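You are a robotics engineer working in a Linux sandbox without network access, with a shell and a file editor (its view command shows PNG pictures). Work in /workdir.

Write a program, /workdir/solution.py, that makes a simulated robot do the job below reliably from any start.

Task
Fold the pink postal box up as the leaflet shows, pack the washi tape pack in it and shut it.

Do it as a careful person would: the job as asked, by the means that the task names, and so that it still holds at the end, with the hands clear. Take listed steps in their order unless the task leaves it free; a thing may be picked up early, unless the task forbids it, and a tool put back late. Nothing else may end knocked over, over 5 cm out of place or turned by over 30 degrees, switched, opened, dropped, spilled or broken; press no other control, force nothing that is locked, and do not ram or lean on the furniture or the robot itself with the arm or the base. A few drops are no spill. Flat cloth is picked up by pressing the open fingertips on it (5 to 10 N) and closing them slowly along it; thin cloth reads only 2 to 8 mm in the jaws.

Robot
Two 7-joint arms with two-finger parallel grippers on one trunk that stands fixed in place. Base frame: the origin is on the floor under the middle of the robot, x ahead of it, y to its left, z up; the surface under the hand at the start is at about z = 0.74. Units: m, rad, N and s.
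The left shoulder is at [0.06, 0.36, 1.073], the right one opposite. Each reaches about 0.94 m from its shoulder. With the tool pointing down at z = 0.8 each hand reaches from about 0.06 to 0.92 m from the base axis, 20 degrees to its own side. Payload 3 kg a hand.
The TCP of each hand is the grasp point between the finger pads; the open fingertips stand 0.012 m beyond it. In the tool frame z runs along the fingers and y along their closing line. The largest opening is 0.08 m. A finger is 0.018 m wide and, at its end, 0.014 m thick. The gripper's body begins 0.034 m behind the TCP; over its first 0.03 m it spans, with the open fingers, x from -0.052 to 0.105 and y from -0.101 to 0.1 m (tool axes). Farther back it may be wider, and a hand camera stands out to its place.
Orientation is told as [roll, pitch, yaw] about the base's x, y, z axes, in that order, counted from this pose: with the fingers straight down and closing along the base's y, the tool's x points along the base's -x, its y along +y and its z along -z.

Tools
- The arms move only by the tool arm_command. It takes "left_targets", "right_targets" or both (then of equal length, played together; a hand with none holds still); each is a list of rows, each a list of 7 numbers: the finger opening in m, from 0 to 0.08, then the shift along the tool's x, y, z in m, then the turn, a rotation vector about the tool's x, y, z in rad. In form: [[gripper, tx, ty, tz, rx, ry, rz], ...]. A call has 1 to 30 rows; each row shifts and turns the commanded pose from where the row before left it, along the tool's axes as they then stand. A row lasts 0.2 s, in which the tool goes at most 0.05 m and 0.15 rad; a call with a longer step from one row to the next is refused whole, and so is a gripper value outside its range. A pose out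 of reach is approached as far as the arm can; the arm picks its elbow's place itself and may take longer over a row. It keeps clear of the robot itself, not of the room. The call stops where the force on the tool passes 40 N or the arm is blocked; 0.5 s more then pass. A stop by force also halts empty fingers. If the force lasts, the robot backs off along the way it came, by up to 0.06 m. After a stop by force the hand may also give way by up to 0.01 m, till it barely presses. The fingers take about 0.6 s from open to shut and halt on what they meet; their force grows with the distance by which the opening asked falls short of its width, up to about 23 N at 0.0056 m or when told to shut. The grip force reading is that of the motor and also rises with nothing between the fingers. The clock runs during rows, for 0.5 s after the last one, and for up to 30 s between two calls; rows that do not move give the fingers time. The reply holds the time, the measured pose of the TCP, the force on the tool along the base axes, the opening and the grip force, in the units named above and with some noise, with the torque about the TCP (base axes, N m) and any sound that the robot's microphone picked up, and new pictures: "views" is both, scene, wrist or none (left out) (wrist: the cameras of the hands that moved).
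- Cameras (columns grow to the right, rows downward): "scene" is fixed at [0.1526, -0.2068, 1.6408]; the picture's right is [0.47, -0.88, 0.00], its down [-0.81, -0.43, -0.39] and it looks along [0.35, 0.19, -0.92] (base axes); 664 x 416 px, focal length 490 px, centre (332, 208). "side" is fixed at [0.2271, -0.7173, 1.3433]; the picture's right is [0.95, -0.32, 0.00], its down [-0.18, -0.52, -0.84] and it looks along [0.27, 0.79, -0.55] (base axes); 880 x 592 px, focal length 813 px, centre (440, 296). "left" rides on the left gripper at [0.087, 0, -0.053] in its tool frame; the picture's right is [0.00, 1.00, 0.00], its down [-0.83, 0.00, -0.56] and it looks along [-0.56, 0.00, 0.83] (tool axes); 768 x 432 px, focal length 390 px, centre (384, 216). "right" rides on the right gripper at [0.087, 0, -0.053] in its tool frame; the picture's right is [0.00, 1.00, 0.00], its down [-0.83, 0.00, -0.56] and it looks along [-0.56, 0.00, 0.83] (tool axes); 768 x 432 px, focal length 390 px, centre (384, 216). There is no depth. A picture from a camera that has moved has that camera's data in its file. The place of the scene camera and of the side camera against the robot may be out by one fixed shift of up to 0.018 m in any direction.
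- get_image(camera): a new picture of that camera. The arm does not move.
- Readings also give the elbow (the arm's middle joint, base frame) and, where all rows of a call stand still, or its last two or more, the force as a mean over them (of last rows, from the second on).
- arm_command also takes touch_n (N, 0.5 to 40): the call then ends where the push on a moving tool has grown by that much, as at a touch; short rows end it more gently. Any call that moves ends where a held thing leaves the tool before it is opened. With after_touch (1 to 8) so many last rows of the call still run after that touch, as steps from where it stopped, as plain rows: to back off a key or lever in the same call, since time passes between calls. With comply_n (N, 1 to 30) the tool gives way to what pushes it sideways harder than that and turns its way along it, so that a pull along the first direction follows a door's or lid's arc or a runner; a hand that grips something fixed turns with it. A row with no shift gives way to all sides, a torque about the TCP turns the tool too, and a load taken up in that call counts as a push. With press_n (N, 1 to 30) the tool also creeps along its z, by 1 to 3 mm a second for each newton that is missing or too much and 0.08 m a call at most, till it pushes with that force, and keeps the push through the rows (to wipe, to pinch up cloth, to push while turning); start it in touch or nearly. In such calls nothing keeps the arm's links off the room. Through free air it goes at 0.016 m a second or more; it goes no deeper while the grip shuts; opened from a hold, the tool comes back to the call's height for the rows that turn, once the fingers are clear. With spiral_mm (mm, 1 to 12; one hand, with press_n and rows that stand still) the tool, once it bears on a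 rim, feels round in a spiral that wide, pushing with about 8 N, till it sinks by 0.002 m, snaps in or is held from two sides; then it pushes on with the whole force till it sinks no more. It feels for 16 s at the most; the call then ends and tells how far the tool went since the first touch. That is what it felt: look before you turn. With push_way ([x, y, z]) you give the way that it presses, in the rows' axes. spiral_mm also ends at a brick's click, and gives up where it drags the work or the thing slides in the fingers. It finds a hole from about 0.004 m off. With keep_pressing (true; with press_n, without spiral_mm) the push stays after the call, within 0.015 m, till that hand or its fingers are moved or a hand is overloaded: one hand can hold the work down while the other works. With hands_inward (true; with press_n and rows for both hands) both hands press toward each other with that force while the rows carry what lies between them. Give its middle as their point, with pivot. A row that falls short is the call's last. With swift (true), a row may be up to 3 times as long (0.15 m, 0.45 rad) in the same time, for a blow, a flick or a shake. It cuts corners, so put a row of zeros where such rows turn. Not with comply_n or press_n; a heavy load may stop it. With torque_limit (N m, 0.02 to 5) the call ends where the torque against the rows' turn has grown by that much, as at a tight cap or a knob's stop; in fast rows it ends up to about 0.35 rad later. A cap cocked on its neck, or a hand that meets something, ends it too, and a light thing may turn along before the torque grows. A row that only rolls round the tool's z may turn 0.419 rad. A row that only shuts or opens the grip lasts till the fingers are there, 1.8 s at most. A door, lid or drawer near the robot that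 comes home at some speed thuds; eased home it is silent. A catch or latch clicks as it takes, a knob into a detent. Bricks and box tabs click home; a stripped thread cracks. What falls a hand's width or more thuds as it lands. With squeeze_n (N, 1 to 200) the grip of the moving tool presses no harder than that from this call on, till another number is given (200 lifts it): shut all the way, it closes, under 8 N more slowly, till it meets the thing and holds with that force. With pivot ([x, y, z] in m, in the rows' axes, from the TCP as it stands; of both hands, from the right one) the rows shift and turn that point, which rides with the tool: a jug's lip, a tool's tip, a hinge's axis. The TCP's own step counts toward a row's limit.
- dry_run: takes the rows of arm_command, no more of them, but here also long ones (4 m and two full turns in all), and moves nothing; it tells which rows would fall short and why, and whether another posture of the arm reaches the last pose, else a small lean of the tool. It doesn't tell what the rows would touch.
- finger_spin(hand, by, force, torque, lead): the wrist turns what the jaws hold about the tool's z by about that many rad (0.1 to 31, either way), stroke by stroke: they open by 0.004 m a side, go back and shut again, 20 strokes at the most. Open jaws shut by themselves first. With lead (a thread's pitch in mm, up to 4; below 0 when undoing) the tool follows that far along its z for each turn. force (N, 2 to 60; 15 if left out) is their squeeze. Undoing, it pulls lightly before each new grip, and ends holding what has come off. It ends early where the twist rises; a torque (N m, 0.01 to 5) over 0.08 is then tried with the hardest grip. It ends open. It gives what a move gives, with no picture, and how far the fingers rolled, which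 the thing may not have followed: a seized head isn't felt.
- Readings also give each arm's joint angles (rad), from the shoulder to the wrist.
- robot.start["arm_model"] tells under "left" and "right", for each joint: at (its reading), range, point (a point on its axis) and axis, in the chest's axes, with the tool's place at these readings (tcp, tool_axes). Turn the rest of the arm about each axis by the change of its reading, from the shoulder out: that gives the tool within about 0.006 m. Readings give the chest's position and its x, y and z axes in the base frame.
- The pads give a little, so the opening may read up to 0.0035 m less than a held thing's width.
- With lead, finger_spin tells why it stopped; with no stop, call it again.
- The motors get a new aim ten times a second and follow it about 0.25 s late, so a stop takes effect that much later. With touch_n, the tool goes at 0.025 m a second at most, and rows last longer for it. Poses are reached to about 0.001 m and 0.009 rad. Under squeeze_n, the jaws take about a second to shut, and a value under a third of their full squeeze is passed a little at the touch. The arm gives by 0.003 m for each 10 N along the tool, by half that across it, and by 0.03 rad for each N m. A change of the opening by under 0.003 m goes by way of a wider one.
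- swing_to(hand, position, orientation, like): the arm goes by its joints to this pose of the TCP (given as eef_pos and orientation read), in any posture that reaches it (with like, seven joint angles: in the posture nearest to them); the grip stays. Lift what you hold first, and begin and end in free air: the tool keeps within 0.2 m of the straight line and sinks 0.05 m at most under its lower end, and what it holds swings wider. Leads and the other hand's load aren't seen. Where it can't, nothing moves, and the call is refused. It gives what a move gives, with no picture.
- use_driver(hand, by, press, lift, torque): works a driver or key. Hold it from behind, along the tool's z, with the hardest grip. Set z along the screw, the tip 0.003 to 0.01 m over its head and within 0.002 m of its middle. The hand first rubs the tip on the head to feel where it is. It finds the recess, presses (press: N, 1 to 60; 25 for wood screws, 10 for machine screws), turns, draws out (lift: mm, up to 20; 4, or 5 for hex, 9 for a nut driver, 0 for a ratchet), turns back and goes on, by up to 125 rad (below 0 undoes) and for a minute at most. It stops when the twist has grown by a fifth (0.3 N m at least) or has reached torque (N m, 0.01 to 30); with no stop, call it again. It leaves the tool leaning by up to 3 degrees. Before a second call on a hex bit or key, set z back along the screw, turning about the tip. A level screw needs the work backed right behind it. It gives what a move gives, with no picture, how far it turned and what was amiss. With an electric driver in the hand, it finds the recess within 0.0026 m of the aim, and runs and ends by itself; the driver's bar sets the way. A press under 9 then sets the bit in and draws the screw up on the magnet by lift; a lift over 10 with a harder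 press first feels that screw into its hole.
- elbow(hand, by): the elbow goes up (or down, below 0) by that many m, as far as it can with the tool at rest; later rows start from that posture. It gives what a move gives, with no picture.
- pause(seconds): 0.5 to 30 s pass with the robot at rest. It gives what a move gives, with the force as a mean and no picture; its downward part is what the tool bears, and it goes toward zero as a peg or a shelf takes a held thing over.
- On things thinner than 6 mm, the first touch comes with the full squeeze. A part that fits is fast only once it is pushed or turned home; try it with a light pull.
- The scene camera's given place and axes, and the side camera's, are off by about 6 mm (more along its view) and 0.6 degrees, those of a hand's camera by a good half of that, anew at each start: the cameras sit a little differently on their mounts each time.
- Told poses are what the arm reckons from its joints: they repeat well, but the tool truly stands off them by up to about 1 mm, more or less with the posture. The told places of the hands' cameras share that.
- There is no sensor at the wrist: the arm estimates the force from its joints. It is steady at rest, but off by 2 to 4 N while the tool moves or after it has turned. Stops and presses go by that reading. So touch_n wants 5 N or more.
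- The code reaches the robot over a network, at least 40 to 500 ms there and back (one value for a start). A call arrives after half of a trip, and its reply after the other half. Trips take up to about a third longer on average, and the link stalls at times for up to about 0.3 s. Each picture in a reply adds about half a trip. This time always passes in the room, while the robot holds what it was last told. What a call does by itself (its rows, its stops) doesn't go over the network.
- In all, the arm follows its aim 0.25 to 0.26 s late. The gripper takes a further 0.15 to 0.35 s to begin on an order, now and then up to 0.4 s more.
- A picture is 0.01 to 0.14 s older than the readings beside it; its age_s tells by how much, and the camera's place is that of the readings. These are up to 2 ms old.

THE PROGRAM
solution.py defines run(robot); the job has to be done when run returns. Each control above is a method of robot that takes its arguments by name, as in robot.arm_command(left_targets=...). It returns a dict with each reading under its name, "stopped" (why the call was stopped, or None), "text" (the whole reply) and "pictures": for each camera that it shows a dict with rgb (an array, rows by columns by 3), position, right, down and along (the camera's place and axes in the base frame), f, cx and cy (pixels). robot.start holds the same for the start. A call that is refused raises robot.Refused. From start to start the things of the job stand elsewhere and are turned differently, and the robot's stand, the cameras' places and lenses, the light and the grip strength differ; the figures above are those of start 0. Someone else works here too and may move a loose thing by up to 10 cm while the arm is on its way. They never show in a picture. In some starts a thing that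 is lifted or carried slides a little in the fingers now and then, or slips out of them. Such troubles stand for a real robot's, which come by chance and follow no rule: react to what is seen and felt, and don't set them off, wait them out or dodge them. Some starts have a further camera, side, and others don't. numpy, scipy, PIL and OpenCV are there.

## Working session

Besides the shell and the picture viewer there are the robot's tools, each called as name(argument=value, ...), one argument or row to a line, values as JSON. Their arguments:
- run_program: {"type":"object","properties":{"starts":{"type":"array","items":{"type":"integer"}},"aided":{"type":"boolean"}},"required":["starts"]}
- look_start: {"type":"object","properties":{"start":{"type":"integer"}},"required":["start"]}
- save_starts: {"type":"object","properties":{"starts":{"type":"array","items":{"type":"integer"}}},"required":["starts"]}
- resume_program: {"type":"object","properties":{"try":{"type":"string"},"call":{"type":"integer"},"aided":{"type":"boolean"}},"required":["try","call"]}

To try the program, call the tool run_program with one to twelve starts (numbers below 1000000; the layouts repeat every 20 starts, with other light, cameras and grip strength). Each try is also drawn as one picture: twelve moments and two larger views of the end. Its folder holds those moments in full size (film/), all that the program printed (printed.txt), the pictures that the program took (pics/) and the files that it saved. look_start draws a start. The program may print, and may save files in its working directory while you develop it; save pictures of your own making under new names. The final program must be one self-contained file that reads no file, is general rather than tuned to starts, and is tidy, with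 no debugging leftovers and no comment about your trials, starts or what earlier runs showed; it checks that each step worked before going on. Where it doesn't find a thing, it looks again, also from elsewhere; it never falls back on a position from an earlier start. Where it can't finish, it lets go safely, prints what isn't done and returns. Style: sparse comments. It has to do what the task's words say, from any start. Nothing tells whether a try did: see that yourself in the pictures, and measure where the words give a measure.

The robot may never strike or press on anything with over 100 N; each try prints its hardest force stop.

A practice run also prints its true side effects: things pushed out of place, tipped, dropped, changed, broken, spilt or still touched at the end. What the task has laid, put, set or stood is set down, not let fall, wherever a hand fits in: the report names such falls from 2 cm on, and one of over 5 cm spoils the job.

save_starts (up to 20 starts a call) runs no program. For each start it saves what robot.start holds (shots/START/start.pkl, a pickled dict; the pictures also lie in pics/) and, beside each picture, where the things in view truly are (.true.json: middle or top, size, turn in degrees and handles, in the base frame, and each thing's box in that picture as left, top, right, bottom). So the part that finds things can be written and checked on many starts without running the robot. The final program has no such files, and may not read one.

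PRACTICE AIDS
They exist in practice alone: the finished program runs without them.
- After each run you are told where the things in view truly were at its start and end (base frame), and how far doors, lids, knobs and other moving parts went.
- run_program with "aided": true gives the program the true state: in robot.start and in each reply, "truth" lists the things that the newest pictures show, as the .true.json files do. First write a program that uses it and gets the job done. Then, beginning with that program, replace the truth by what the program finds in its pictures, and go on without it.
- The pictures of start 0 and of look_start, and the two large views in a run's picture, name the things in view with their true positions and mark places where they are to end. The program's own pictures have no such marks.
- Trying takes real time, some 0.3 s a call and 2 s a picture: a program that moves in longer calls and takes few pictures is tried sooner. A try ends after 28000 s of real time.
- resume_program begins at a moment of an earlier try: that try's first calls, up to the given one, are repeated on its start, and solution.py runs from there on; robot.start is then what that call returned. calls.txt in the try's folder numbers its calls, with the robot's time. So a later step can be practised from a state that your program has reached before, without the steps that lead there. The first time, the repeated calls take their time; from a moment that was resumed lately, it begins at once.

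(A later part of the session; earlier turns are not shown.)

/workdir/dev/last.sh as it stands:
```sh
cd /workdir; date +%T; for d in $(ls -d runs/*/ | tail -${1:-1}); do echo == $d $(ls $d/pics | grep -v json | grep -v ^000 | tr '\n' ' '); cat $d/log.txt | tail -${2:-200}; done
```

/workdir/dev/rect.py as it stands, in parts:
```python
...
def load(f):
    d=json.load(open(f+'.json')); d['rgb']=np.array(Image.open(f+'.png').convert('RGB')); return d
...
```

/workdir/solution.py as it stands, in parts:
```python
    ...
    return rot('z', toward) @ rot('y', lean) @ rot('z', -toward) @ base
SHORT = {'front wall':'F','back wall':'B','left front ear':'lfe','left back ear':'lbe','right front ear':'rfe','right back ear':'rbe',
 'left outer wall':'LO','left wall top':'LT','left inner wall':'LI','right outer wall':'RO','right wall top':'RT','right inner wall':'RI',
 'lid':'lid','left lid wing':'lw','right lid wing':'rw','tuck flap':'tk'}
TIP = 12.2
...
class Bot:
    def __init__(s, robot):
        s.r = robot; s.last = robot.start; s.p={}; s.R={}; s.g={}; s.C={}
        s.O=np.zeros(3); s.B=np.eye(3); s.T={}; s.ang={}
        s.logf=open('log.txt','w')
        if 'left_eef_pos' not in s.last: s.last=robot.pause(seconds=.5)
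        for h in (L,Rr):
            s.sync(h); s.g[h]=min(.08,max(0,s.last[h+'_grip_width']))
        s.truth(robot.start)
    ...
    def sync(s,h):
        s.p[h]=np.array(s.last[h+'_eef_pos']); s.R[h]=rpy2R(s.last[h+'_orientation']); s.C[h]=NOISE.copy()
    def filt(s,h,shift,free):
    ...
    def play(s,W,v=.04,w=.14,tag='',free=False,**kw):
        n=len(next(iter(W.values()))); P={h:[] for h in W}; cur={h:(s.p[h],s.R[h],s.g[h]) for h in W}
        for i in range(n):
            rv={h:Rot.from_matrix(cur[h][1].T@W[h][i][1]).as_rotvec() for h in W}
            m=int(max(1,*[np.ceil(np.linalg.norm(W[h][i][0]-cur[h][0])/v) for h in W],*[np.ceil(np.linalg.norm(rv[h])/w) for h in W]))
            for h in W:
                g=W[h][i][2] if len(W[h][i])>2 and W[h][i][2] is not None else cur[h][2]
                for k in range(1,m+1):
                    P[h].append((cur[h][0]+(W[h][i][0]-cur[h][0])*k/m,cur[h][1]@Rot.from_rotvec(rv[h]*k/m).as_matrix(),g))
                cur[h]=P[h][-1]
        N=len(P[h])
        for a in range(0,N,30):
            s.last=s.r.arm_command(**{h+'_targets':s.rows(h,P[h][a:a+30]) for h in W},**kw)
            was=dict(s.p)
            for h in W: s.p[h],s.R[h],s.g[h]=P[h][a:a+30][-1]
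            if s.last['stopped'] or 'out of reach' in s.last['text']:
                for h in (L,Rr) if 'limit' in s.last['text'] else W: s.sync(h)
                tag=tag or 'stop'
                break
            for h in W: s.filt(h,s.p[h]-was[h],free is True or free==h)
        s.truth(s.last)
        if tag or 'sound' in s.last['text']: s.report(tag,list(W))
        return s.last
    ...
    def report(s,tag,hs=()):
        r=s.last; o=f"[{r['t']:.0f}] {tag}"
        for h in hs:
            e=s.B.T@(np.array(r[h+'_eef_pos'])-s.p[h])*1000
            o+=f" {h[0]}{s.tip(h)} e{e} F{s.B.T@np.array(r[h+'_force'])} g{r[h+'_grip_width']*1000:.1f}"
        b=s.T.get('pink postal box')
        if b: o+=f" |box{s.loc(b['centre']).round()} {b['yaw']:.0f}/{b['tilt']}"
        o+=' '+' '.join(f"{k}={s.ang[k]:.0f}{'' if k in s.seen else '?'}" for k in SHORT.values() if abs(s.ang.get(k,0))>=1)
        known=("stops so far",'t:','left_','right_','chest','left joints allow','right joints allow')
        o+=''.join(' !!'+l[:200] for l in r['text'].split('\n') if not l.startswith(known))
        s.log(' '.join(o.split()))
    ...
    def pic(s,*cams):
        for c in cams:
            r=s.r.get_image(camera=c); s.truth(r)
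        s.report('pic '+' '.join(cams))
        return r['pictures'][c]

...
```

View /workdir/start0/pics/000_side.png

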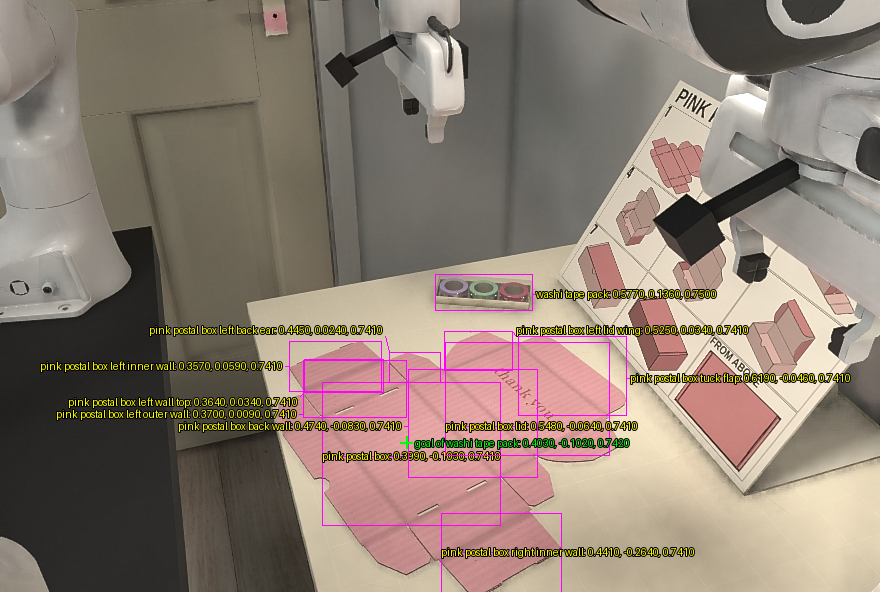

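```bash
cd /workdir && sh dev/last.sh 1 && ls runs/ && ls runs/$(ls runs | tail -1) && ls pics dev && cat dev/mont.py dev/rect.py
```

```text
00:56:16
== runs/022_start16/ 008_left.png 037_scene.png 043_side.png 054_side.png 058_side.png 061_right.png 065_side.png 070_side.png 074_side.png 080_side.png
[9] press r[ 9.9 31.3 7.5] e[-0.2 0.4 -2.8] F[ 1.5 -3.3 14.1] g79.7 |box[0. 0. 1.] -94/0
[11] pic left |box[0. 0. 1.] -94/0
hover [2.6 1.1 0.7] -0.0
[20] flick l[-40.1 -89.7 33.9] e[-0.1 -0.2 0.2] F[ 1.1 -0.8 0. ] g30.4 |box[-1. 3. 1.] -95/0 F=6
[22] back l[ -39.7 -118.8 32.6] e[ 0.1 -0.1 0.1] F[ 0.4 0.6 -0.4] g30.4 |box[-1. 3. 1.] -95/0 F=6
hover [0.8 0.7 0.8] 0.9
[28] flick l[-40.7 -91.5 34. ] e[-0.6 -2. 0.3] F[-1.9 -7. -2. ] g30.6 |box[-0. 1. 1.] -95/0 F=52
[30] back l[ -39.8 -118.8 32.6] e[ 0.1 -0.1 0.1] F[ 0. 0. -0.9] g30.4 |box[-0. 1. 1.] -95/0 F=22
[35] over l[-39.5 -32. 21. ] e[ 0.5 -1.7 1.7] F[ 0.6 -6.5 2.9] g30.4 |box[0. 0. 1.] -95/0 F=145 lfe=-13 rfe=-13
[44] pause l[-39.6 -31.7 20.7] e[ 0.4 -1.4 1.4] F[ 1. -5.5 2. ] g30.4 |box[0. 0. 1.] -95/0 F=145 lfe=-17 rfe=-17
[46] front done l[-39.9 -84. 87.9] e[ 0.1 -0.6 0.4] F[ 1. 0.5 -3.2] g30.4 |box[0. 0. 1.] -95/0 F=86 lfe=-5 rfe=-5
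[56] press l[-29.6 -15.8 2.1] e[ 0.3 -0.7 -3. ] F[-3.1 -2.9 14.9] g70.7 |box[0. 0. 1.] -95/0 F=86 lfe=-5 rfe=-5
[58] pic scene |box[0. 0. 1.] -95/0 F=86 lfe=-5 rfe=-5
hover [1.5 0.9 1. ] -0.1
[67] flick r[ -0.6 179.1 141.3] e[-0.6 -0.7 -0. ] F[ 1. -0. 0.6] g39.9 |box[ 1. -2. 1.] -95/0 F=86 lfe=-5 rfe=-5 lid=10
[67] pic side |box[ 1. -2. 1.] -95/0 F=86 lfe=-5 rfe=-5 lid=10
[69] back r[ 0.2 222.6 173.7] e[0.1 0.1 0.5] F[-0.9 -0.1 0.6] g39.9 |box[ 1. -2. 1.] -95/0 F=86 lfe=-5 rfe=-5 lid=10
[70] pause |box[ 1. -2. 1.] -95/0 F=86 lfe=-5 rfe=-5 lid=10
hover [0.8 1.  1.1] 0.3
[86] flick r[ -1.9 180.6 140.8] e[-1.9 0.7 -0.5] F[ 0.8 1.5 -0.4] g39.9 |box[0. 0. 1.] -95/0 F=86 B=20 lfe=-5 rfe=-5 lid=40 tk=3
[86] pic side |box[0. 0. 1.] -95/0 F=86 B=20 lfe=-5 rfe=-5 lid=40 tk=3
[88] back r[ -1.2 222.2 172.2] e[-0.8 -0.2 -0.6] F[-0.5 0.2 0.2] g39.9 |box[0. 0. 1.] -95/0 F=86 B=2 lfe=-5 rfe=-5 lid=11 tk=1
[90] pause |box[0. 0. 1.] -95/0 F=86 B=2 lfe=-5 rfe=-5 lid=11 tk=1
[90] pic side |box[0. 0. 1.] -95/0 F=86 B=2 lfe=-5 rfe=-5 lid=11 tk=1
[93] pic right |box[0. 0. 1.] -95/0 F=86 B=2 lfe=-5 rfe=-5 lid=11 tk=1
[96] under r[103.3 146.8 22.7] e[-0.6 0.4 -0.8] F[ 0.3 0.1 -2.9] g50.0 |box[0. 0. 1.] -95/0 F=86 B=4 lfe=-5 rfe=-5 lid=13 tk=1
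[98] fork r[103. 103. 97.9] e[-1. 0.6 -0.2] F[ 1. 0.1 -3.7] g50.2 |box[0. 0. 1.] -95/0 F=86 B=30 lfe=-5 rfe=-5 lid=34 rw=4 tk=1
[98] pic side |box[0. 0. 1.] -95/0 F=86 B=30 lfe=-5 rfe=-5 lid=34 rw=4 tk=1
[100] pinch r[104.4 113.3 92.6] e[0. 0. 0.] F[ 1.9 0.5 -4.2] g1.7 |box[-2. -8. 3.] -97/2 F=86 B=40 lfe=-5 rfe=-5 lid=15 rw=-1 tk=1 !!stopped in row 4 (left hand): the force on the tool passed its limit at 40 N (the readings are from after the stop); the commanded pose is now the measured one
[101] pause r[104.3 113.3 93. ] e[-0.1 -0. 0.4] F[ 1.7 0.2 -4.8] g1.7 |box[-2. -8. 4.] -97/2 F=86 B=40 lfe=-5 rfe=-5 lid=14 rw=-1 tk=1
[104] mid r[103.3 41.8 106.3] e[-0.7 -0.2 1.2] F[ 0.9 2.8 -2.2] g1.5 |box[-11. -33. 1.] -103/0 F=85 B=56 lfe=-5 rfe=-5? lid=27 rw=-8 tk=1
[104] pic side |box[-11. -33. 1.] -103/0 F=85 B=56 lfe=-5 rfe=-5? lid=27 rw=-8 tk=1
[105] holder off l[-29.5 -14.4 62.6] e[-0.4 -0.2 -1.7] F[-1. -1.8 -1.8] g70.6 |box[-12. -36. 2.] -103/2 F=85 B=51 lfe=-5 rfe=-5? lid=30 rw=-8 tk=1
[109] over r[103.5 -6.5 88. ] e[-0.4 -0.1 2.1] F[0.2 2.7 0.1] g1.5 |box[ 3. -81. 1.] -93/0 F=85 B=33 lfe=-5? rfe=-5 RO=1 lid=78 rw=2 tk=1
[109] pic side |box[ 3. -81. 1.] -93/0 F=85 B=33 lfe=-5? rfe=-5 RO=1 lid=78 rw=2 tk=1
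[112] pause |box[ 3. -81. 1.] -93/0 F=85 B=33 lfe=-5? rfe=-5 RO=1 lid=78 rw=2 tk=1
[114] return r[103. 71.5 108.9] e[-0.9 0.2 1.8] F[ 0. 0.9 -1.6] g1.5 |box[ -3. -35. 10.] -96/9 F=85? B=28 lfe=-5? rfe=-5 lid=39 tk=1
[116] released r[144.1 83.3 157.2] e[ 0.1 -0.1 0.8] F[ 0.2 0.7 -2.1] g29.6 |box[ -2. -44. 1.] -100/0 F=85? B=25 lfe=-5 rfe=-5? lid=39 tk=1
[116] pic side |box[ -2. -44. 1.] -100/0 F=85? B=25 lfe=-5 rfe=-5? lid=39 tk=1
002_start0
003_start1
004_start1
005_start1
006_start1
007_start10
008_start10
009_start10
010_start10
011_start10
012_start10
013_start1
014_start0
015_start10
016_start10
017_start0
018_start10
019_start10
020_start16
021_start16
022_start16
calls.txt
film
film.png
log.txt
pics
printed.txt
solution.py
dev:
base0.py
base1.py
base2.py
e12.py
e13.py
e14.py
e15.py
e16.py
e17.py
e18.py
e19.py
e20.py
last.sh
mont.py
rect.py
steps.py

pics:
all0.png
all1.png
m.png
m1.png
m2.png
m3.png
r1.png
r2.png
r3.png
import sys
from PIL import Image, ImageDraw
def mont(files,out,cols=2,rot=False,scale=1.0):
    ims=[Image.open(f).convert('RGB') for f in files]
    ims=[im.rotate(180) if rot and ('left' in f or 'right' in f) else im for im,f in zip(ims,files)]
    ims=[im.resize((int(im.width*scale),int(im.height*scale))) for im in ims]
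    w=max(i.width for i in ims);h=max(i.height for i in ims)
    W=Image.new('RGB',(w*cols,h*((len(ims)+cols-1)//cols)))
    for i,im in enumerate(ims):
        ImageDraw.Draw(im).text((3,3),files[i].split('/')[-1],fill=(255,255,0))
        W.paste(im,((i%cols)*w,(i//cols)*h))
    W.save(out)
if __name__=='__main__':
    mont(sys.argv[4:],'/workdir/pics/'+sys.argv[1]+'.png',int(sys.argv[2]),True,float(sys.argv[3]))
import numpy as np, json, cv2
from PIL import Image
def load(f):
    d=json.load(open(f+'.json')); d['rgb']=np.array(Image.open(f+'.png').convert('RGB')); return d
def proj(c,P):
    d=P-np.array(c['position']); z=d@np.array(c['along'])
    return np.stack([c['cx']+c['f']*(d@np.array(c['right']))/z, c['cy']+c['f']*(d@np.array(c['down']))/z],-1)
def rect(c,o,u,v,ur,vr,s,grid=10):
    U,V=np.meshgrid(np.arange(ur[0],ur[1],1/s),np.arange(vr[1],vr[0],-1/s))
    P=np.array(o)+U[...,None]*np.array(u)/1000+V[...,None]*np.array(v)/1000
    px=proj(c,P).astype(np.float32)-.5
    im=cv2.remap(c['rgb'],px[...,0],px[...,1],cv2.INTER_CUBIC)
    ov=im.copy()
    if grid:
      for a in range(-1000,1000,grid):
        cv2.line(ov,(int((a-ur[0])*s),0),(int((a-ur[0])*s),9999),(0,255,255) if a%(5*grid) else (0,0,255),1)
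        cv2.line(ov,(0,int((vr[1]-a)*s)),(9999,int((vr[1]-a)*s)),(0,255,255) if a%(5*grid) else (0,0,255),1)
      im=cv2.addWeighted(im,.7,ov,.3,0)
      for a in range(-1000,1000,grid*2):
        cv2.putText(im,str(a),(int((a-ur[0])*s),12),0,.4,(255,255,0)); cv2.putText(im,str(a),(0,int((vr[1]-a)*s)),0,.4,(255,255,0))
    return im
```

```bash
cd /workdir && python dev/mont.py m 2 0.9 runs/022_start16/pics/058_side.png runs/022_start16/pics/065_side.png runs/022_start16/pics/070_side.png runs/022_start16/pics/080_side.png; cat shots/0/pics/000_side.true.json | python -c "
import json,sys
d=json.load(sys.stdin)
for t in d['things']: print(t)
"
```

```text
{'name': 'pink postal box', 'centre': [0.399, -0.103, 0.741], 'size': [0.181, 0.107, 0.002], 'yaw': -75.0, 'tilt': 0, 'foot_top_z': [0.74, 0.742], 'box': [322, 382, 500, 525]}
{'name': 'washi tape pack', 'centre': [0.577, 0.136, 0.75], 'size': [0.124, 0.044, 0.02], 'yaw': 153.0, 'tilt': 0, 'foot_top_z': [0.74, 0.76], 'box': [435, 274, 532, 310]}
{'name': 'pink postal box inside', 'top': [0.403, -0.102, 0.742], 'size': [0.142, 0.081], 'yaw': -75.0}
{'name': 'pink postal box left lid wing', 'centre': [0.525, 0.034, 0.741], 'handles': [[0.533, 0.05, 0.741]], 'moves': 'turns', 'axis': [0.97, 0.25, 0.0], 'pivot': [0.527, 0.016, 0.741], 'now': 0.0, 'shut_open': [90.0, 0.0], 'box': [444, 331, 512, 370]}
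{'name': 'pink postal box left back ear', 'centre': [0.445, 0.024, 0.741], 'handles': [[0.436, 0.041, 0.741]], 'moves': 'turns', 'axis': [0.97, 0.25, 0.0], 'pivot': [0.452, 0.003, 0.741], 'now': 0.0, 'shut_open': [90.0, 0.0], 'box': [389, 352, 440, 382]}
{'name': 'letter peg', 'centre': [0.53, -0.45, 0.767], 'size': [0.016, 0.016, 0.042], 'yaw': -90.0, 'tilt': 0, 'foot_top_z': [0.746, 0.788]}
{'name': 'pink postal box left inner wall', 'centre': [0.357, 0.059, 0.741], 'handles': [[0.353, 0.075, 0.741]], 'moves': 'turns', 'axis': [0.97, 0.25, 0.0], 'pivot': [0.363, 0.036, 0.741], 'now': 0.0, 'shut_open': [90.0, 0.0], 'box': [289, 341, 381, 391]}
{'name': 'letter peg', 'centre': [0.475, -0.45, 0.767], 'size': [0.016, 0.016, 0.042], 'yaw': -90.0, 'tilt': 0, 'foot_top_z': [0.746, 0.788]}
{'name': 'pink postal box left wall top', 'centre': [0.364, 0.034, 0.741], 'moves': 'turns', 'axis': [0.97, 0.25, 0.0], 'pivot': [0.364, 0.032, 0.741], 'now': 0.0, 'shut_open': [90.0, 0.0], 'box': [304, 359, 383, 392]}
{'name': 'pink postal box left outer wall', 'centre': [0.37, 0.009, 0.741], 'moves': 'turns', 'axis': [0.97, 0.25, 0.0], 'pivot': [0.376, -0.015, 0.741], 'now': 0.0, 'shut_open': [90.0, 0.0], 'box': [303, 360, 406, 417]}
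{'name': 'letter rack', 'centre': [0.475, -0.45, 0.75], 'size': [0.056, 0.16, 0.02], 'yaw': -90.0, 'tilt': 0, 'foot_top_z': [0.74, 0.76]}
{'name': 'letter peg', 'centre': [0.42, -0.45, 0.767], 'size': [0.016, 0.016, 0.042], 'yaw': -90.0, 'tilt': 0, 'foot_top_z': [0.746, 0.788]}
{'name': 'pink postal box lid', 'centre': [0.548, -0.064, 0.741], 'moves': 'turns', 'axis': [0.25, -0.97, 0.0], 'pivot': [0.497, -0.077, 0.741], 'now': -0.0, 'shut_open': [90.0, 0.0], 'box': [445, 342, 609, 455]}
{'name': 'pink postal box tuck flap', 'centre': [0.619, -0.046, 0.741], 'handles': [[0.632, -0.042, 0.741]], 'moves': 'turns', 'axis': [0.25, -0.97, 0.0], 'pivot': [0.599, -0.051, 0.741], 'now': -0.0, 'shut_open': [90.0, 0.0], 'box': [518, 336, 626, 415]}
{'name': 'pink postal box back wall', 'centre': [0.474, -0.083, 0.741], 'moves': 'turns', 'axis': [0.25, -0.97, 0.0], 'pivot': [0.451, -0.089, 0.741], 'now': -0.0, 'shut_open': [90.0, 0.0], 'box': [408, 369, 537, 477]}
{'name': 'pink postal box right inner wall', 'centre': [0.441, -0.264, 0.741], 'handles': [[0.445, -0.28, 0.741]], 'moves': 'turns', 'axis': [-0.97, -0.25, 0.0], 'pivot': [0.435, -0.242, 0.741], 'now': 0.0, 'shut_open': [90.0, 0.0], 'box': [441, 513, 561, 592]}
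```

View /workdir/pics/m.png

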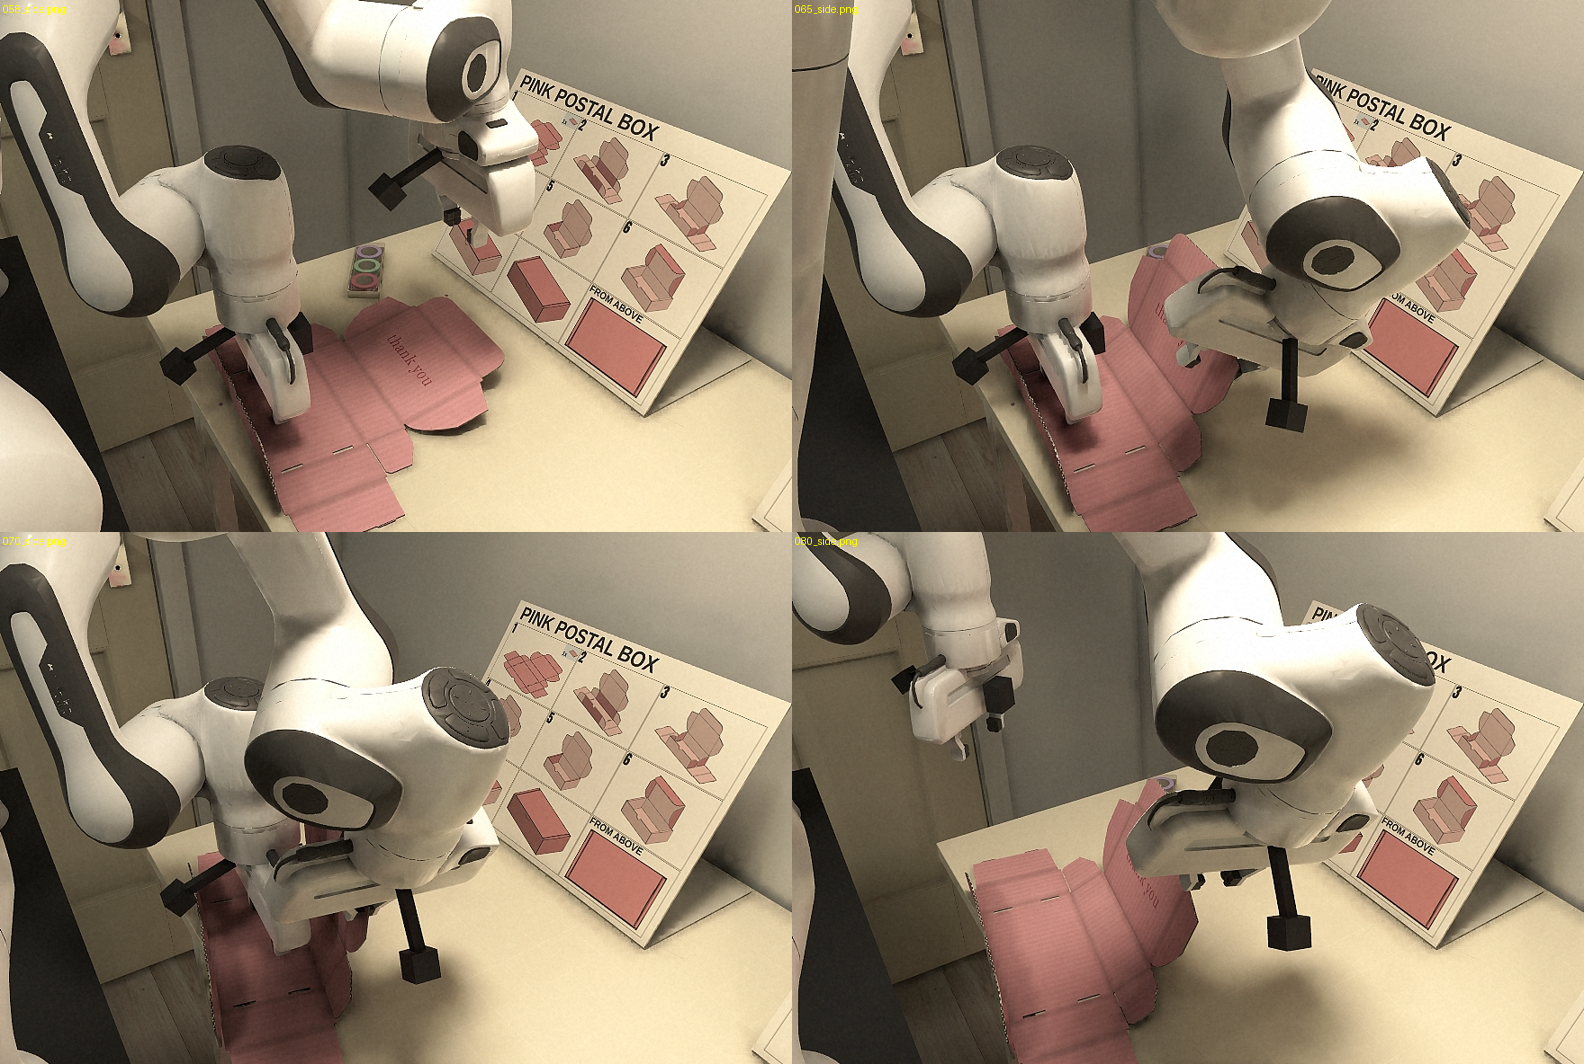

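```bash
cd /workdir && cat > dev/geo.py <<'EOF'
import numpy as np, cv2, json, pickle
from scipy.spatial.transform import Rotation as Rot
np.set_printoptions(suppress=True, precision=1, linewidth=200)
L, R = 'left', 'right'
X, Y, Z = np.eye(3)
TIP = 12.2
def cos(a): return np.cos(np.radians(a))
def sin(a): return np.sin(np.radians(a))
def atan(y, x): return np.degrees(np.arctan2(y, x))
def frame(p=(0, 0, 0), axes=np.eye(3)):
    m = np.eye(4); m[:3, :3] = axes; m[:3, 3] = p
    return m
def shift(x=0, y=0, z=0): return frame((x, y, z))
def turn(axis, deg, about=(0, 0, 0)):
    r = Rot.from_rotvec(np.multiply(axis, np.radians(deg))).as_matrix()
    return frame(about - r @ about, r)
def put(m, pts): return np.asarray(pts, float) @ m[:3, :3].T + m[:3, 3]
inv = np.linalg.inv
def tool(p, camera, lean=0, toward=0, at=(0, 0, 0)):
    m = turn((-sin(toward), cos(toward), 0), lean) @ turn(Z, camera) @ np.diag([1., -1, -1, 1])
    return frame(p) @ m @ frame(np.negative(at))
def blank():
    P = {'base': (None, None, None, [(-90.7, -53.5), (90.7, -53.5), (90.7, 53.5), (-90.7, 53.5)]),
         'F': ('base', (0, -53.5, 1), -X, [(-88.4, -53.5), (-88.4, -100.5), (88.4, -100.5), (88.4, -53.5)]),
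         'B': ('base', (0, 53.5, 1), X, [(-88.4, 53.5), (88.4, 53.5), (88.4, 101.4), (-88.4, 101.4)]),
         'lid': ('B', (0, 101.4, 1), X, [(-82.5, 101.4), (82.5, 101.4), (82.5, 206), (-82.5, 206)]),
         'tk': ('lid', (0, 206, 1), X, [(-78, 206), (78, 206), (78, 228), (72, 242), (58, 248), (-58, 248), (-72, 242), (-78, 228)])}
    for s, k in ((-1, 'l'), (1, 'r')):
        for name, parent, u, pts in (
                ('fe', 'F', 88.4, [(88.4, -55), (88.4, -99), (112, -97), (137, -82), (137, -55)]),
                ('be', 'B', 88.4, [(88.4, 55), (137, 55), (137, 82), (112, 97), (88.4, 99)]),
                ('O', 'base', 90.7, [(90.7, -53.5), (138.8, -53.5), (138.8, 53.5), (90.7, 53.5)]),
                ('T', k + 'O', 138.8, [(138.8, -52), (143.6, -52), (143.6, 52), (138.8, 52)]),
                ('I', k + 'T', 143.6, [(143.6, -51), (188.5, -48), (188.5, 48), (143.6, 51)]),
                ('w', 'lid', 82.5, [(82.5, 103), (92.5, 107.4), (102.5, 116.4), (112.5, 129.4), (122, 148), (122, 187), (82.5, 200)])):
            P[k + name] = (parent, (s * u, 0, 1), -s * Y, [(s * a, b) for a, b in pts][::s])
    return P
PANELS = blank()
def panel(name, ang):
    parent, at, axis, _ = PANELS[name]
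    return np.eye(4) if parent is None else panel(parent, ang) @ turn(axis, ang.get(name, 0), at)
EOF
cat > dev/base3.py <<'EOF'
SHORT = {'front wall':'F','back wall':'B','left front ear':'lfe','left back ear':'lbe','right front ear':'rfe','right back ear':'rbe',
 'left outer wall':'lO','left wall top':'lT','left inner wall':'lI','right outer wall':'rO','right wall top':'rT','right inner wall':'rI',
 'lid':'lid','left lid wing':'lw','right lid wing':'rw','tuck flap':'tk'}
NOISE=np.diag([.6]*3+[.004]*3)**2
TCP=shift(z=-TIP)
def rv(m): return Rot.from_matrix(m[:3,:3]).as_rotvec()
class Bot:
    def __init__(s, robot):
        s.r = robot; s.last = robot.start; s.aim={}; s.g={}; s.C={}
        s.box=np.eye(4); s.T={}; s.ang={}; s.shown={}
        s.logf=open('log.txt','w'); s.n=0
        if 'left_eef_pos' not in s.last: s.last=robot.pause(seconds=.5)
        for h in (L,R):
            s.sync(h); w=s.last[h+'_grip_width']*1000; s.g[h]=0 if s.last[h+'_finger_force']>4 else min(80,max(0,w))
        s.truth(robot.start)
    def log(s,*a): print(*a,file=s.logf,flush=True)
    def read(s,h): return frame(np.array(s.last[h+'_eef_pos'])*1000,Rot.from_euler('xyz',s.last[h+'_orientation']).as_matrix()@np.diag([-1.,1,-1]))
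    def sync(s,h): s.aim[h]=s.read(h); s.C[h]=NOISE.copy()
    def at(s,h): return inv(s.box)@s.aim[h]@inv(TCP)
    def real(s,h): return inv(s.box)@s.read(h)@inv(TCP)
    def filt(s,h,d,free):
        A=np.eye(6); A[:3,3:]=np.cross(d,np.eye(3))
        C=A@s.C[h]@A.T+NOISE*.01
        if free:
            m=s.read(h); e=np.r_[m[:3,3]-s.aim[h][:3,3],rv(m@inv(s.aim[h]))]
            if e@np.linalg.solve(C+NOISE,e)>40:
                s.log('  resync',h,e[:3],e[3:]*1000); s.sync(h); return
            K=C@inv(C+NOISE); d=K@e; C=C-K@C
            s.aim[h]=frame(s.aim[h][:3,3]+d[:3],Rot.from_rotvec(d[3:]).as_matrix()@s.aim[h][:3,:3])
        s.C[h]=C
    def truth(s,r):
        s.seen=[SHORT.get(t['name'][16:]) for t in r.get('truth') or []]
        for t in r.get('truth') or []:
            s.T[t['name']]=t
            k=SHORT.get(t['name'][16:])
            if k: s.ang[k]=t['now']
    def locate(s):
        b=s.T['pink postal box']; s.box=shift(b['centre'][0]*1000,b['centre'][1]*1000,740)@turn(Z,b['yaw'])
    def play(s,W,v=40,w=.14,tag='',free=False,**kw):
        W={h:[(x if isinstance(x,tuple) else (x,None)) for x in W[h]] for h in W}
        n=len(next(iter(W.values()))); P={h:[(s.aim[h],s.g[h])] for h in W}
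        for i in range(n):
            to={h:s.box@W[h][i][0]@TCP for h in W}; d={h:inv(P[h][-1][0])@to[h] for h in W}
            m=int(np.ceil(max(1,*[max(np.linalg.norm(x[:3,3])/v,np.linalg.norm(rv(x))/w) for x in d.values()])))
            for h in W:
                a,g=P[h][-1]; g=g if W[h][i][1] is None else W[h][i][1]
                P[h]+=[(a@frame(d[h][:3,3]*k/m,Rot.from_rotvec(rv(d[h])*k/m).as_matrix()),g) for k in range(1,m+1)]
        for a in range(0,len(P[h])-1,30):
            rows={}
            for h in W:
                q=P[h][a:a+31]; st=[inv(x[0])@y[0] for x,y in zip(q,q[1:])]
                rows[h+'_targets']=[[float(x) for x in (y[1]/1000,*m[:3,3]/1000,*rv(m))] for m,y in zip(st,q[1:])]
            s.last=s.r.arm_command(**rows,**kw); s.n+=1
            was=dict(s.aim)
            for h in W: s.aim[h],s.g[h]=P[h][a:a+31][-1]
            s.truth(s.last)
            if s.last['stopped'] or 'out of reach' in s.last['text']:
                for h in (L,R) if 'limit' in s.last['text'] else W: s.sync(h)
                tag=tag or 'stop'
                break
            for h in W: s.filt(h,(s.aim[h]-was[h])[:3,3],free is True or free==h)
            if 'sound' in s.last['text']: s.report('sound',list(W))
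        if tag: s.report(tag,list(W))
        return s.last
    def go(s,h,*poses,g=None,**kw):
        poses=list(poses)
        if g is not None: poses[0]=(poses[0],g)
        return s.play({h:poses},**kw)
    def grip(s,h,g,**kw): return s.go(h,s.at(h),g=g,**kw)
    def report(s,tag,hs=()):
        r=s.last; o=f"[{s.n}:{r['t']:.0f}] {tag}"
        for h in hs:
            o+=f" {h[0]}{s.real(h)[:3,3].round()} e{(s.real(h)-s.at(h))[:3,3]} F{(s.box[:3,:3].T@r[h+'_force']).round()} g{r[h+'_grip_width']*1000:.1f}"
        b=s.T.get('pink postal box')
        if b: o+=f" |box{put(inv(s.box),np.array(b['centre'])*1000).round()} {b['yaw']-atan(s.box[1,0],s.box[0,0]):.0f}/{b['tilt']}"
        for k in SHORT.values():
            a=s.ang.get(k,0)
            if abs(a-s.shown.get(k,0))>=1.5: o+=f' {k}={a:.0f}'; s.shown[k]=a
        known=("stops so far",'t:','left_','right_','chest','left joints allow','right joints allow')
        o+=''.join(' !!'+l[:130] for l in r['text'].split('\n') if not l.startswith(known))
        s.log(' '.join(o.replace('. ',' ').replace('.]',']').replace('[ ','[').split()))
    def pause(s,t,tag='pause',hs=()):
        s.last=s.r.pause(seconds=t); s.n+=1; s.truth(s.last)
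        if tag: s.report(tag,hs)
    def pic(s,*cams):
        for c in cams:
            r=s.r.get_image(camera=c); s.n+=1; s.truth(r)
        s.report('pic '+' '.join(cams))
        return r['pictures'][c]
def up(z): return shift(z=z)
def press(b,h,pose,n=16,tag='press'):
    b.go(h,up(3)@pose,free=True)
    b.go(h,*[b.at(h)]*5,press_n=n,push_way=[float(x) for x in -b.aim[h][2,:3]],keep_pressing=True,tag=tag)
def lift(b,h,dz=30,**kw):
    b.go(h,up(dz)@b.at(h),**kw)
    b.C[h][:3,:3]+=np.eye(3)*100; b.filt(h,np.zeros(3),True)
XB=(-8.7,0,0); XC=(8.7,0,0)
def step_front(b):
    b.locate(); F=L; U=-40
    P=lambda v,z,u=U: tool((u,v,z),-90,3,90,XB)
    hold=tool((10,38,2),-90,38,90,XB)
    b.go(F,P(-50,200,-300),free=True,g=30)
    b.go(R,up(100)@hold,g=80,free=True)
    press(b,R,hold)
    b.go(F,P(-116,100,-200),P(-112,60),free=True)
    b.pic('left'); b.locate()
    def arc(a,r): return (-53.5-r*cos(a),r*sin(a)+.7)
    for k in range(3):
        c=1.1
        b.go(F,P(-107.5,4),P(-104.5,c),v=4)
        for d,gain in ((2.5,.8),(1,.8),(None,.5)):
            c+=np.clip(gain*(.6-put(b.real(F),XB)[2]),-.7,.7)
            if d: b.go(F,P(-100.5-d,c))
        b.go(F,*[P(v,c) for v in (-100,-98,-96.5)],*[P(*arc(a,42.5)) for a in (3,9,17,26,35,44,50)],tag='flick')
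        b.go(F,P(-110,32),v=10,tag='back',free=True)
        b.locate()
        if b.ang['F']>10: break
    P=lambda v,z: tool((U,v,z),-90,18,-90,XB)
    b.go(F,P(-108,7),v=10)
    b.go(F,*[P(*arc(a,r)) for a,r in [(8,46),(14,42),(22,40),(32,39)]+[(a,38) for a in range(42,143,10)]+[(147,38)]*3],tag='over')
    b.pause(10,hs=[F])
    b.go(F,*[P(*arc(a,38)) for a in range(132,60,-15)],P(-75,90),tag='front done',free=True)
    b.go(L,tool((-178,-50,130),-135),free=True)
    lift(b,R,70)
    b.go(R,tool((220,80,150),-45),free=True)
    b.pic('scene')
EOF
cat > dev/s3.py <<'EOF'
FH=(0,-53.5,1)
def grab_front(b,h,u,lean=0):
    s=1 if h==R else -1; az=90-90*s
    b.locate()
    g=tool((u,-53.5,28),az,lean,az)
    b.go(h,up(60)@g,g=40,free=True)
    b.go(h,g,free=True)
    b.grip(h,0,tag='grab')
    return g
def step_back(b):
    g=grab_front(b,L,-30)
    tilt=lambda a: up(2)@turn(X,a,FH)
    G=30
    b.go(L,*[tilt(a)@g for a in np.linspace(0,G,7)],tag='tilt')
    b.pic('scene','side')
    out=40
    # pinch on the wing, in the flat blank's frame
    W=frame((102,165,1))@turn(X,-90)@tool((0,0,0),0,out,0)
    def wing(gam,B,l): return tilt(gam)@panel('lid',dict(B=B,lid=l))@W
    sag=G-(b.T['pink postal box']['tilt']+b.ang['B']*.5+b.ang['lid']*.3)
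    b.log('sag',sag)
    w0=wing(G-sag+3,0,0); w0=turn(X,12,w0[:3,3])@w0
    b.go(R,shift(70,0,40)@w0,g=76,free=True)
    b.go(R,shift(50)@w0,w0,tag='fork',free=True)
    b.pic('side')
    b.go(R,(wing(G,4,4),40),tag='lifted')
    b.grip(R,5,tag='slot'); b.grip(R,0,tag='pinch')
    Bs=np.r_[10,20,30,np.linspace(40,147,12)]
    lid=lambda B: np.interp(B,[4,147],[4,-135])
    b.go(R,*[wing(G,B,lid(B)) for B in Bs[:7]],tag='mid')
    b.go(R,*[wing(G,B,lid(B)) for B in Bs[7:]],tag='over')
    b.pic('side')
    b.pause(8,hs=[L,R])
    b.go(R,*[wing(G,B,np.interp(B,[88,147],[-78,-135])) for B in np.linspace(140,88,7)],tag='return')
    b.grip(R,60,tag='open')
    b.go(R,shift(80)@b.at(R),free=True)
    b.go(L,*[tilt(a)@g for a in np.linspace(G,0,7)],g,tag='down')
    b.go(R,tool((220,80,150),-45),free=True)
    b.pic('scene','side')
EOF
cat > dev/e23.py <<'EOF'
def run(robot):
    b=Bot(robot)
    step_front(b)
    step_back(b)
EOF
cat > dev/mk.sh <<'EOF'
cd /workdir; cat dev/geo.py dev/base3.py dev/s3.py dev/$1.py > solution.py; python -c "import solution"
EOF
sh dev/mk.sh e23
```

```text
(no output)
```

run_program(
  starts=[16],
  aided=true,
)

```text
start 16: the program ran to its end; ended at 96 s after 52 calls; force stops 3, the hardest at 40 N; side effects: none; picture: runs/023_start16/film.png
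truly, at the start (base frame, m): pink postal box middle [0.359, -0.101, 0.741], turned -94.0 degrees; washi tape pack middle [0.578, 0.098, 0.75], turned 55.0 degrees; pink postal box inside top [0.363, -0.101, 0.742], turned -94.0 degrees; pink postal box right back ear middle [0.427, -0.218, 0.741], turned to 0.0 degrees (shut 90.0, open 0.0); pink postal box right lid wing middle [0.507, -0.212, 0.741], turned to 0.0 degrees (shut 90.0, open 0.0); leaflet middle [0.784, -0.115, 0.873], turned -90.0 degrees; pink postal box right inner wall middle [0.347, -0.267, 0.741], turned to 0.0 degrees (shut 90.0, open 0.0); pink postal box right wall top middle [0.349, -0.242, 0.741], turned to 0.0 degrees (shut 90.0, open 0.0); letter peg middle [0.475, -0.5, 0.767], turned -90.0 degrees; pink postal box left lid wing middle [0.522, -0.013, 0.741], turned to 0.0 degrees (shut 90.0, open 0.0); pink postal box right outer wall middle [0.351, -0.215, 0.741], turned to 0.0 degrees (shut 90.0, open 0.0); letter peg middle [0.42, -0.5, 0.767], turned -90.0 degrees; letter peg middle [0.53, -0.5, 0.767], turned -90.0 degrees; letter rack middle [0.475, -0.5, 0.75], turned -90.0 degrees; pink postal box lid middle [0.513, -0.112, 0.741], turned to -0.0 degrees (shut 90.0, open 0.0); pink postal box back wall middle [0.437, -0.106, 0.741], turned to -0.0 degrees (shut 90.0, open 0.0)
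truly, at the end (base frame, m): pink postal box middle [0.372, -0.101, 0.741], turned -95.0 degrees; washi tape pack middle [0.578, 0.098, 0.75], turned 55.0 degrees; pink postal box inside top [0.376, -0.101, 0.742], turned -95.0 degrees; pink postal box front wall middle [0.295, -0.095, 0.741], turned to 0.3 degrees (shut 90.0, open 0.0); pink postal box left front ear middle [0.305, 0.016, 0.741], turned to 0.0 degrees (shut 90.0, open 0.0); pink postal box left outer wall middle [0.381, 0.013, 0.741], turned to 0.0 degrees (shut 90.0, open 0.0); pink postal box left wall top middle [0.383, 0.04, 0.741], turned to -0.0 degrees (shut 90.0, open 0.0); pink postal box back wall middle [0.449, -0.107, 0.741], turned to 0.0 degrees (shut 90.0, open 0.0); pink postal box right front ear middle [0.287, -0.206, 0.741], turned to 0.0 degrees (shut 90.0, open 0.0); pink postal box left inner wall middle [0.385, 0.065, 0.741], turned to -0.0 degrees (shut 90.0, open 0.0); pink postal box left back ear middle [0.456, 0.004, 0.741], turned to 0.0 degrees (shut 90.0, open 0.0); pink postal box right outer wall middle [0.363, -0.216, 0.741], turned to 0.0 degrees (shut 90.0, open 0.0); pink postal box right wall top middle [0.361, -0.242, 0.741], turned to -0.0 degrees (shut 90.0, open 0.0); pink postal box right inner wall middle [0.359, -0.268, 0.741], turned to -0.0 degrees (shut 90.0, open 0.0); pink postal box right back ear middle [0.439, -0.218, 0.741], turned to 0.0 degrees (shut 90.0, open 0.0); pink postal box lid middle [0.525, -0.113, 0.741], turned to -0.0 degrees (shut 90.0, open 0.0)
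truly, parts that move: pink postal box right back ear turns from 90 (shut) to 0 (open) degrees: 0 at the start, 0 to 0 on the way, 0 at the end; pink postal box right lid wing turns from 90 (shut) to 0 (open) degrees: 0 at the start, 0 to 0 on the way, 0 at the end; pink postal box right inner wall turns from 90 (shut) to 0 (open) degrees: 0 at the start, 0 to 0 on the way, -0 at the end; pink postal box right wall top turns from 90 (shut) to 0 (open) degrees: 0 at the start, 0 to 0 on the way, -0 at the end; pink postal box left lid wing turns from 90 (shut) to 0 (open) degrees: 0 at the start, 0 to 0 on the way, 0 at the end; pink postal box right outer wall turns from 90 (shut) to 0 (open) degrees: 0 at the start, 0 to 0.1 on the way, 0 at the end; pink postal box lid turns from 90 (shut) to 0 (open) degrees: -0 at the start, -0 to -0 on the way, -0 at the end; pink postal box back wall turns from 90 (shut) to 0 (open) degrees: -0 at the start, -0 to -0 on the way, 0 at the end
```

```bash
cd /workdir && sh dev/last.sh
```

```text
01:01:44
== runs/023_start16/ 008_left.png 038_scene.png 044_scene.png 045_side.png 048_side.png 056_side.png 065_scene.png 066_side.png
[4:9] press r[9 31 8] e[-0.6 0.1 -2.7] F[2 -3 14] g79.7 |box[0 0 1] 0/0
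[6:12] pic left |box[0 0 1] 0/0
[10:19] flick l[-39 -109 1] e[0 0 0] F[-0 -0 -1] g30.4 |box[-0 2 1] 0/0 !!stopped in row 4 (right hand): the force on the tool passed its limit at 40 N (the readings are from after the stop); the commande
[11:20] back l[-40 -119 32] e[-0.2 -0.3 -0.1] F[1 -0 -1] g30.4 |box[-0 2 1] 0/0
[15:27] flick l[-40 -89 34] e[-0.4 0.1 0.6] F[-0 -2 -2] g30.4 |box[-0 5 1] 0/0
[16:28] back l[-40 -119 33] e[0.3 0 0.4] F[-1 1 -3] g30.4 |box[-0 5 1] 0/0
[20:35] flick l[-41 -89 34] e[-0.8 0.2 0.2] F[1 -2 -3] g30.4 |box[-0 5 1] 0/0
[21:36] back l[-41 -119 32] e[-0.4 -0.3 -0.2] F[1 1 -1] g30.4 |box[-0 5 1] 0/0
[23:42] over l[-41 -30 19] e[-0.7 -0.1 -0 ] F[1 -1 -0] g30.4 |box[0 0 1] 0/0
[24:52] pause l[-41 -30 19] e[-0.7 -0.1 0.1] F[1 -1 -1] g30.4 |box[0 0 1] 0/0
[25:54] front done l[-41 -84 87] e[-0.6 -0.6 0.1] F[0 1 -1] g30.4 |box[0 0 1] 0/0
[29:59] pic scene |box[-0 1 1] -1/0
[32:64] grab l[-31 -53 29] e[-0.5 0.1 0.4] F[-0 -2 -1] g0.0 |box[0 0 1] 0/0
[33:66] tilt l[-30 -66 27] e[-0.2 0.6 0.4] F[-0 -0 1] g0.0 |box[0 0 1] 0/0
[35:66] pic scene side |box[0 0 1] 0/0
sag 30.0
[36:69] stop r[178 152 70] e[0 0 0] F[1 -3 -3] g76.0 |box[0 0 1] 0/0 !!stopped in row 10 (right hand): the force on the tool passed its limit at 40 N (the readings are from after the stop); the command
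[37:70] fork r[179 155 71] e[0 0 0] F[2 -0 1] g76.0 |box[0 0 1] 0/0 !!stopped in row 2 (right hand): the force on the tool passed its limit at 40 N (the readings are from after the stop); the commande
[38:70] pic side |box[0 0 1] 0/0 !!stopped in row 2 (right hand): the force on the tool passed its limit at 40 N (the readings are from after the stop); the commande
[39:71] lifted r[102 128 123] e[-0.3 -0.8 0.3] F[1 -0 -3] g39.9 |box[0 0 1] 0/0
[40:72] slot r[103 128 123] e[0.6 -0.8 0.9] F[1 -1 -3] g4.1 |box[0 0 1] 0/0
[41:74] pinch r[103 128 123] e[0.6 -0.8 0.9] F[1 -1 -3] g0.0 |box[0 0 1] 0/0
[42:76] mid r[102 80 145] e[-0.1 -0 0.9] F[2 -0 -3] g0.0 |box[0 0 1] 0/0
[43:78] over r[102 38 103] e[0.1 -1 1.4] F[1 -0 -4] g0.0 |box[0 0 1] 0/0
[44:78] pic side |box[0 0 1] 0/0
[45:87] pause l[-30 -67 26] e[0.1 -0.2 0 ] F[1 -2 -1] g0.0 r[102 38 103] e[0.1 -0.9 1.5] F[1 -0 -2] g0.0 |box[0 0 1] 0/0
[46:89] return r[103 65 141] e[0.6 -0.3 1.1] F[1 -0 -2] g0.0 |box[0 0 1] 0/0
[47:90] open r[102 65 141] e[0.3 -0.2 1.2] F[1 -1 -3] g60.2 |box[0 0 1] 0/0
[49:94] down l[-29 -54 28] e[0.6 -0.1 0.4] F[-0 -3 -0] g0.0 |box[0 0 1] 0/0
[52:96] pic scene side |box[0 0 1] 0/0
```

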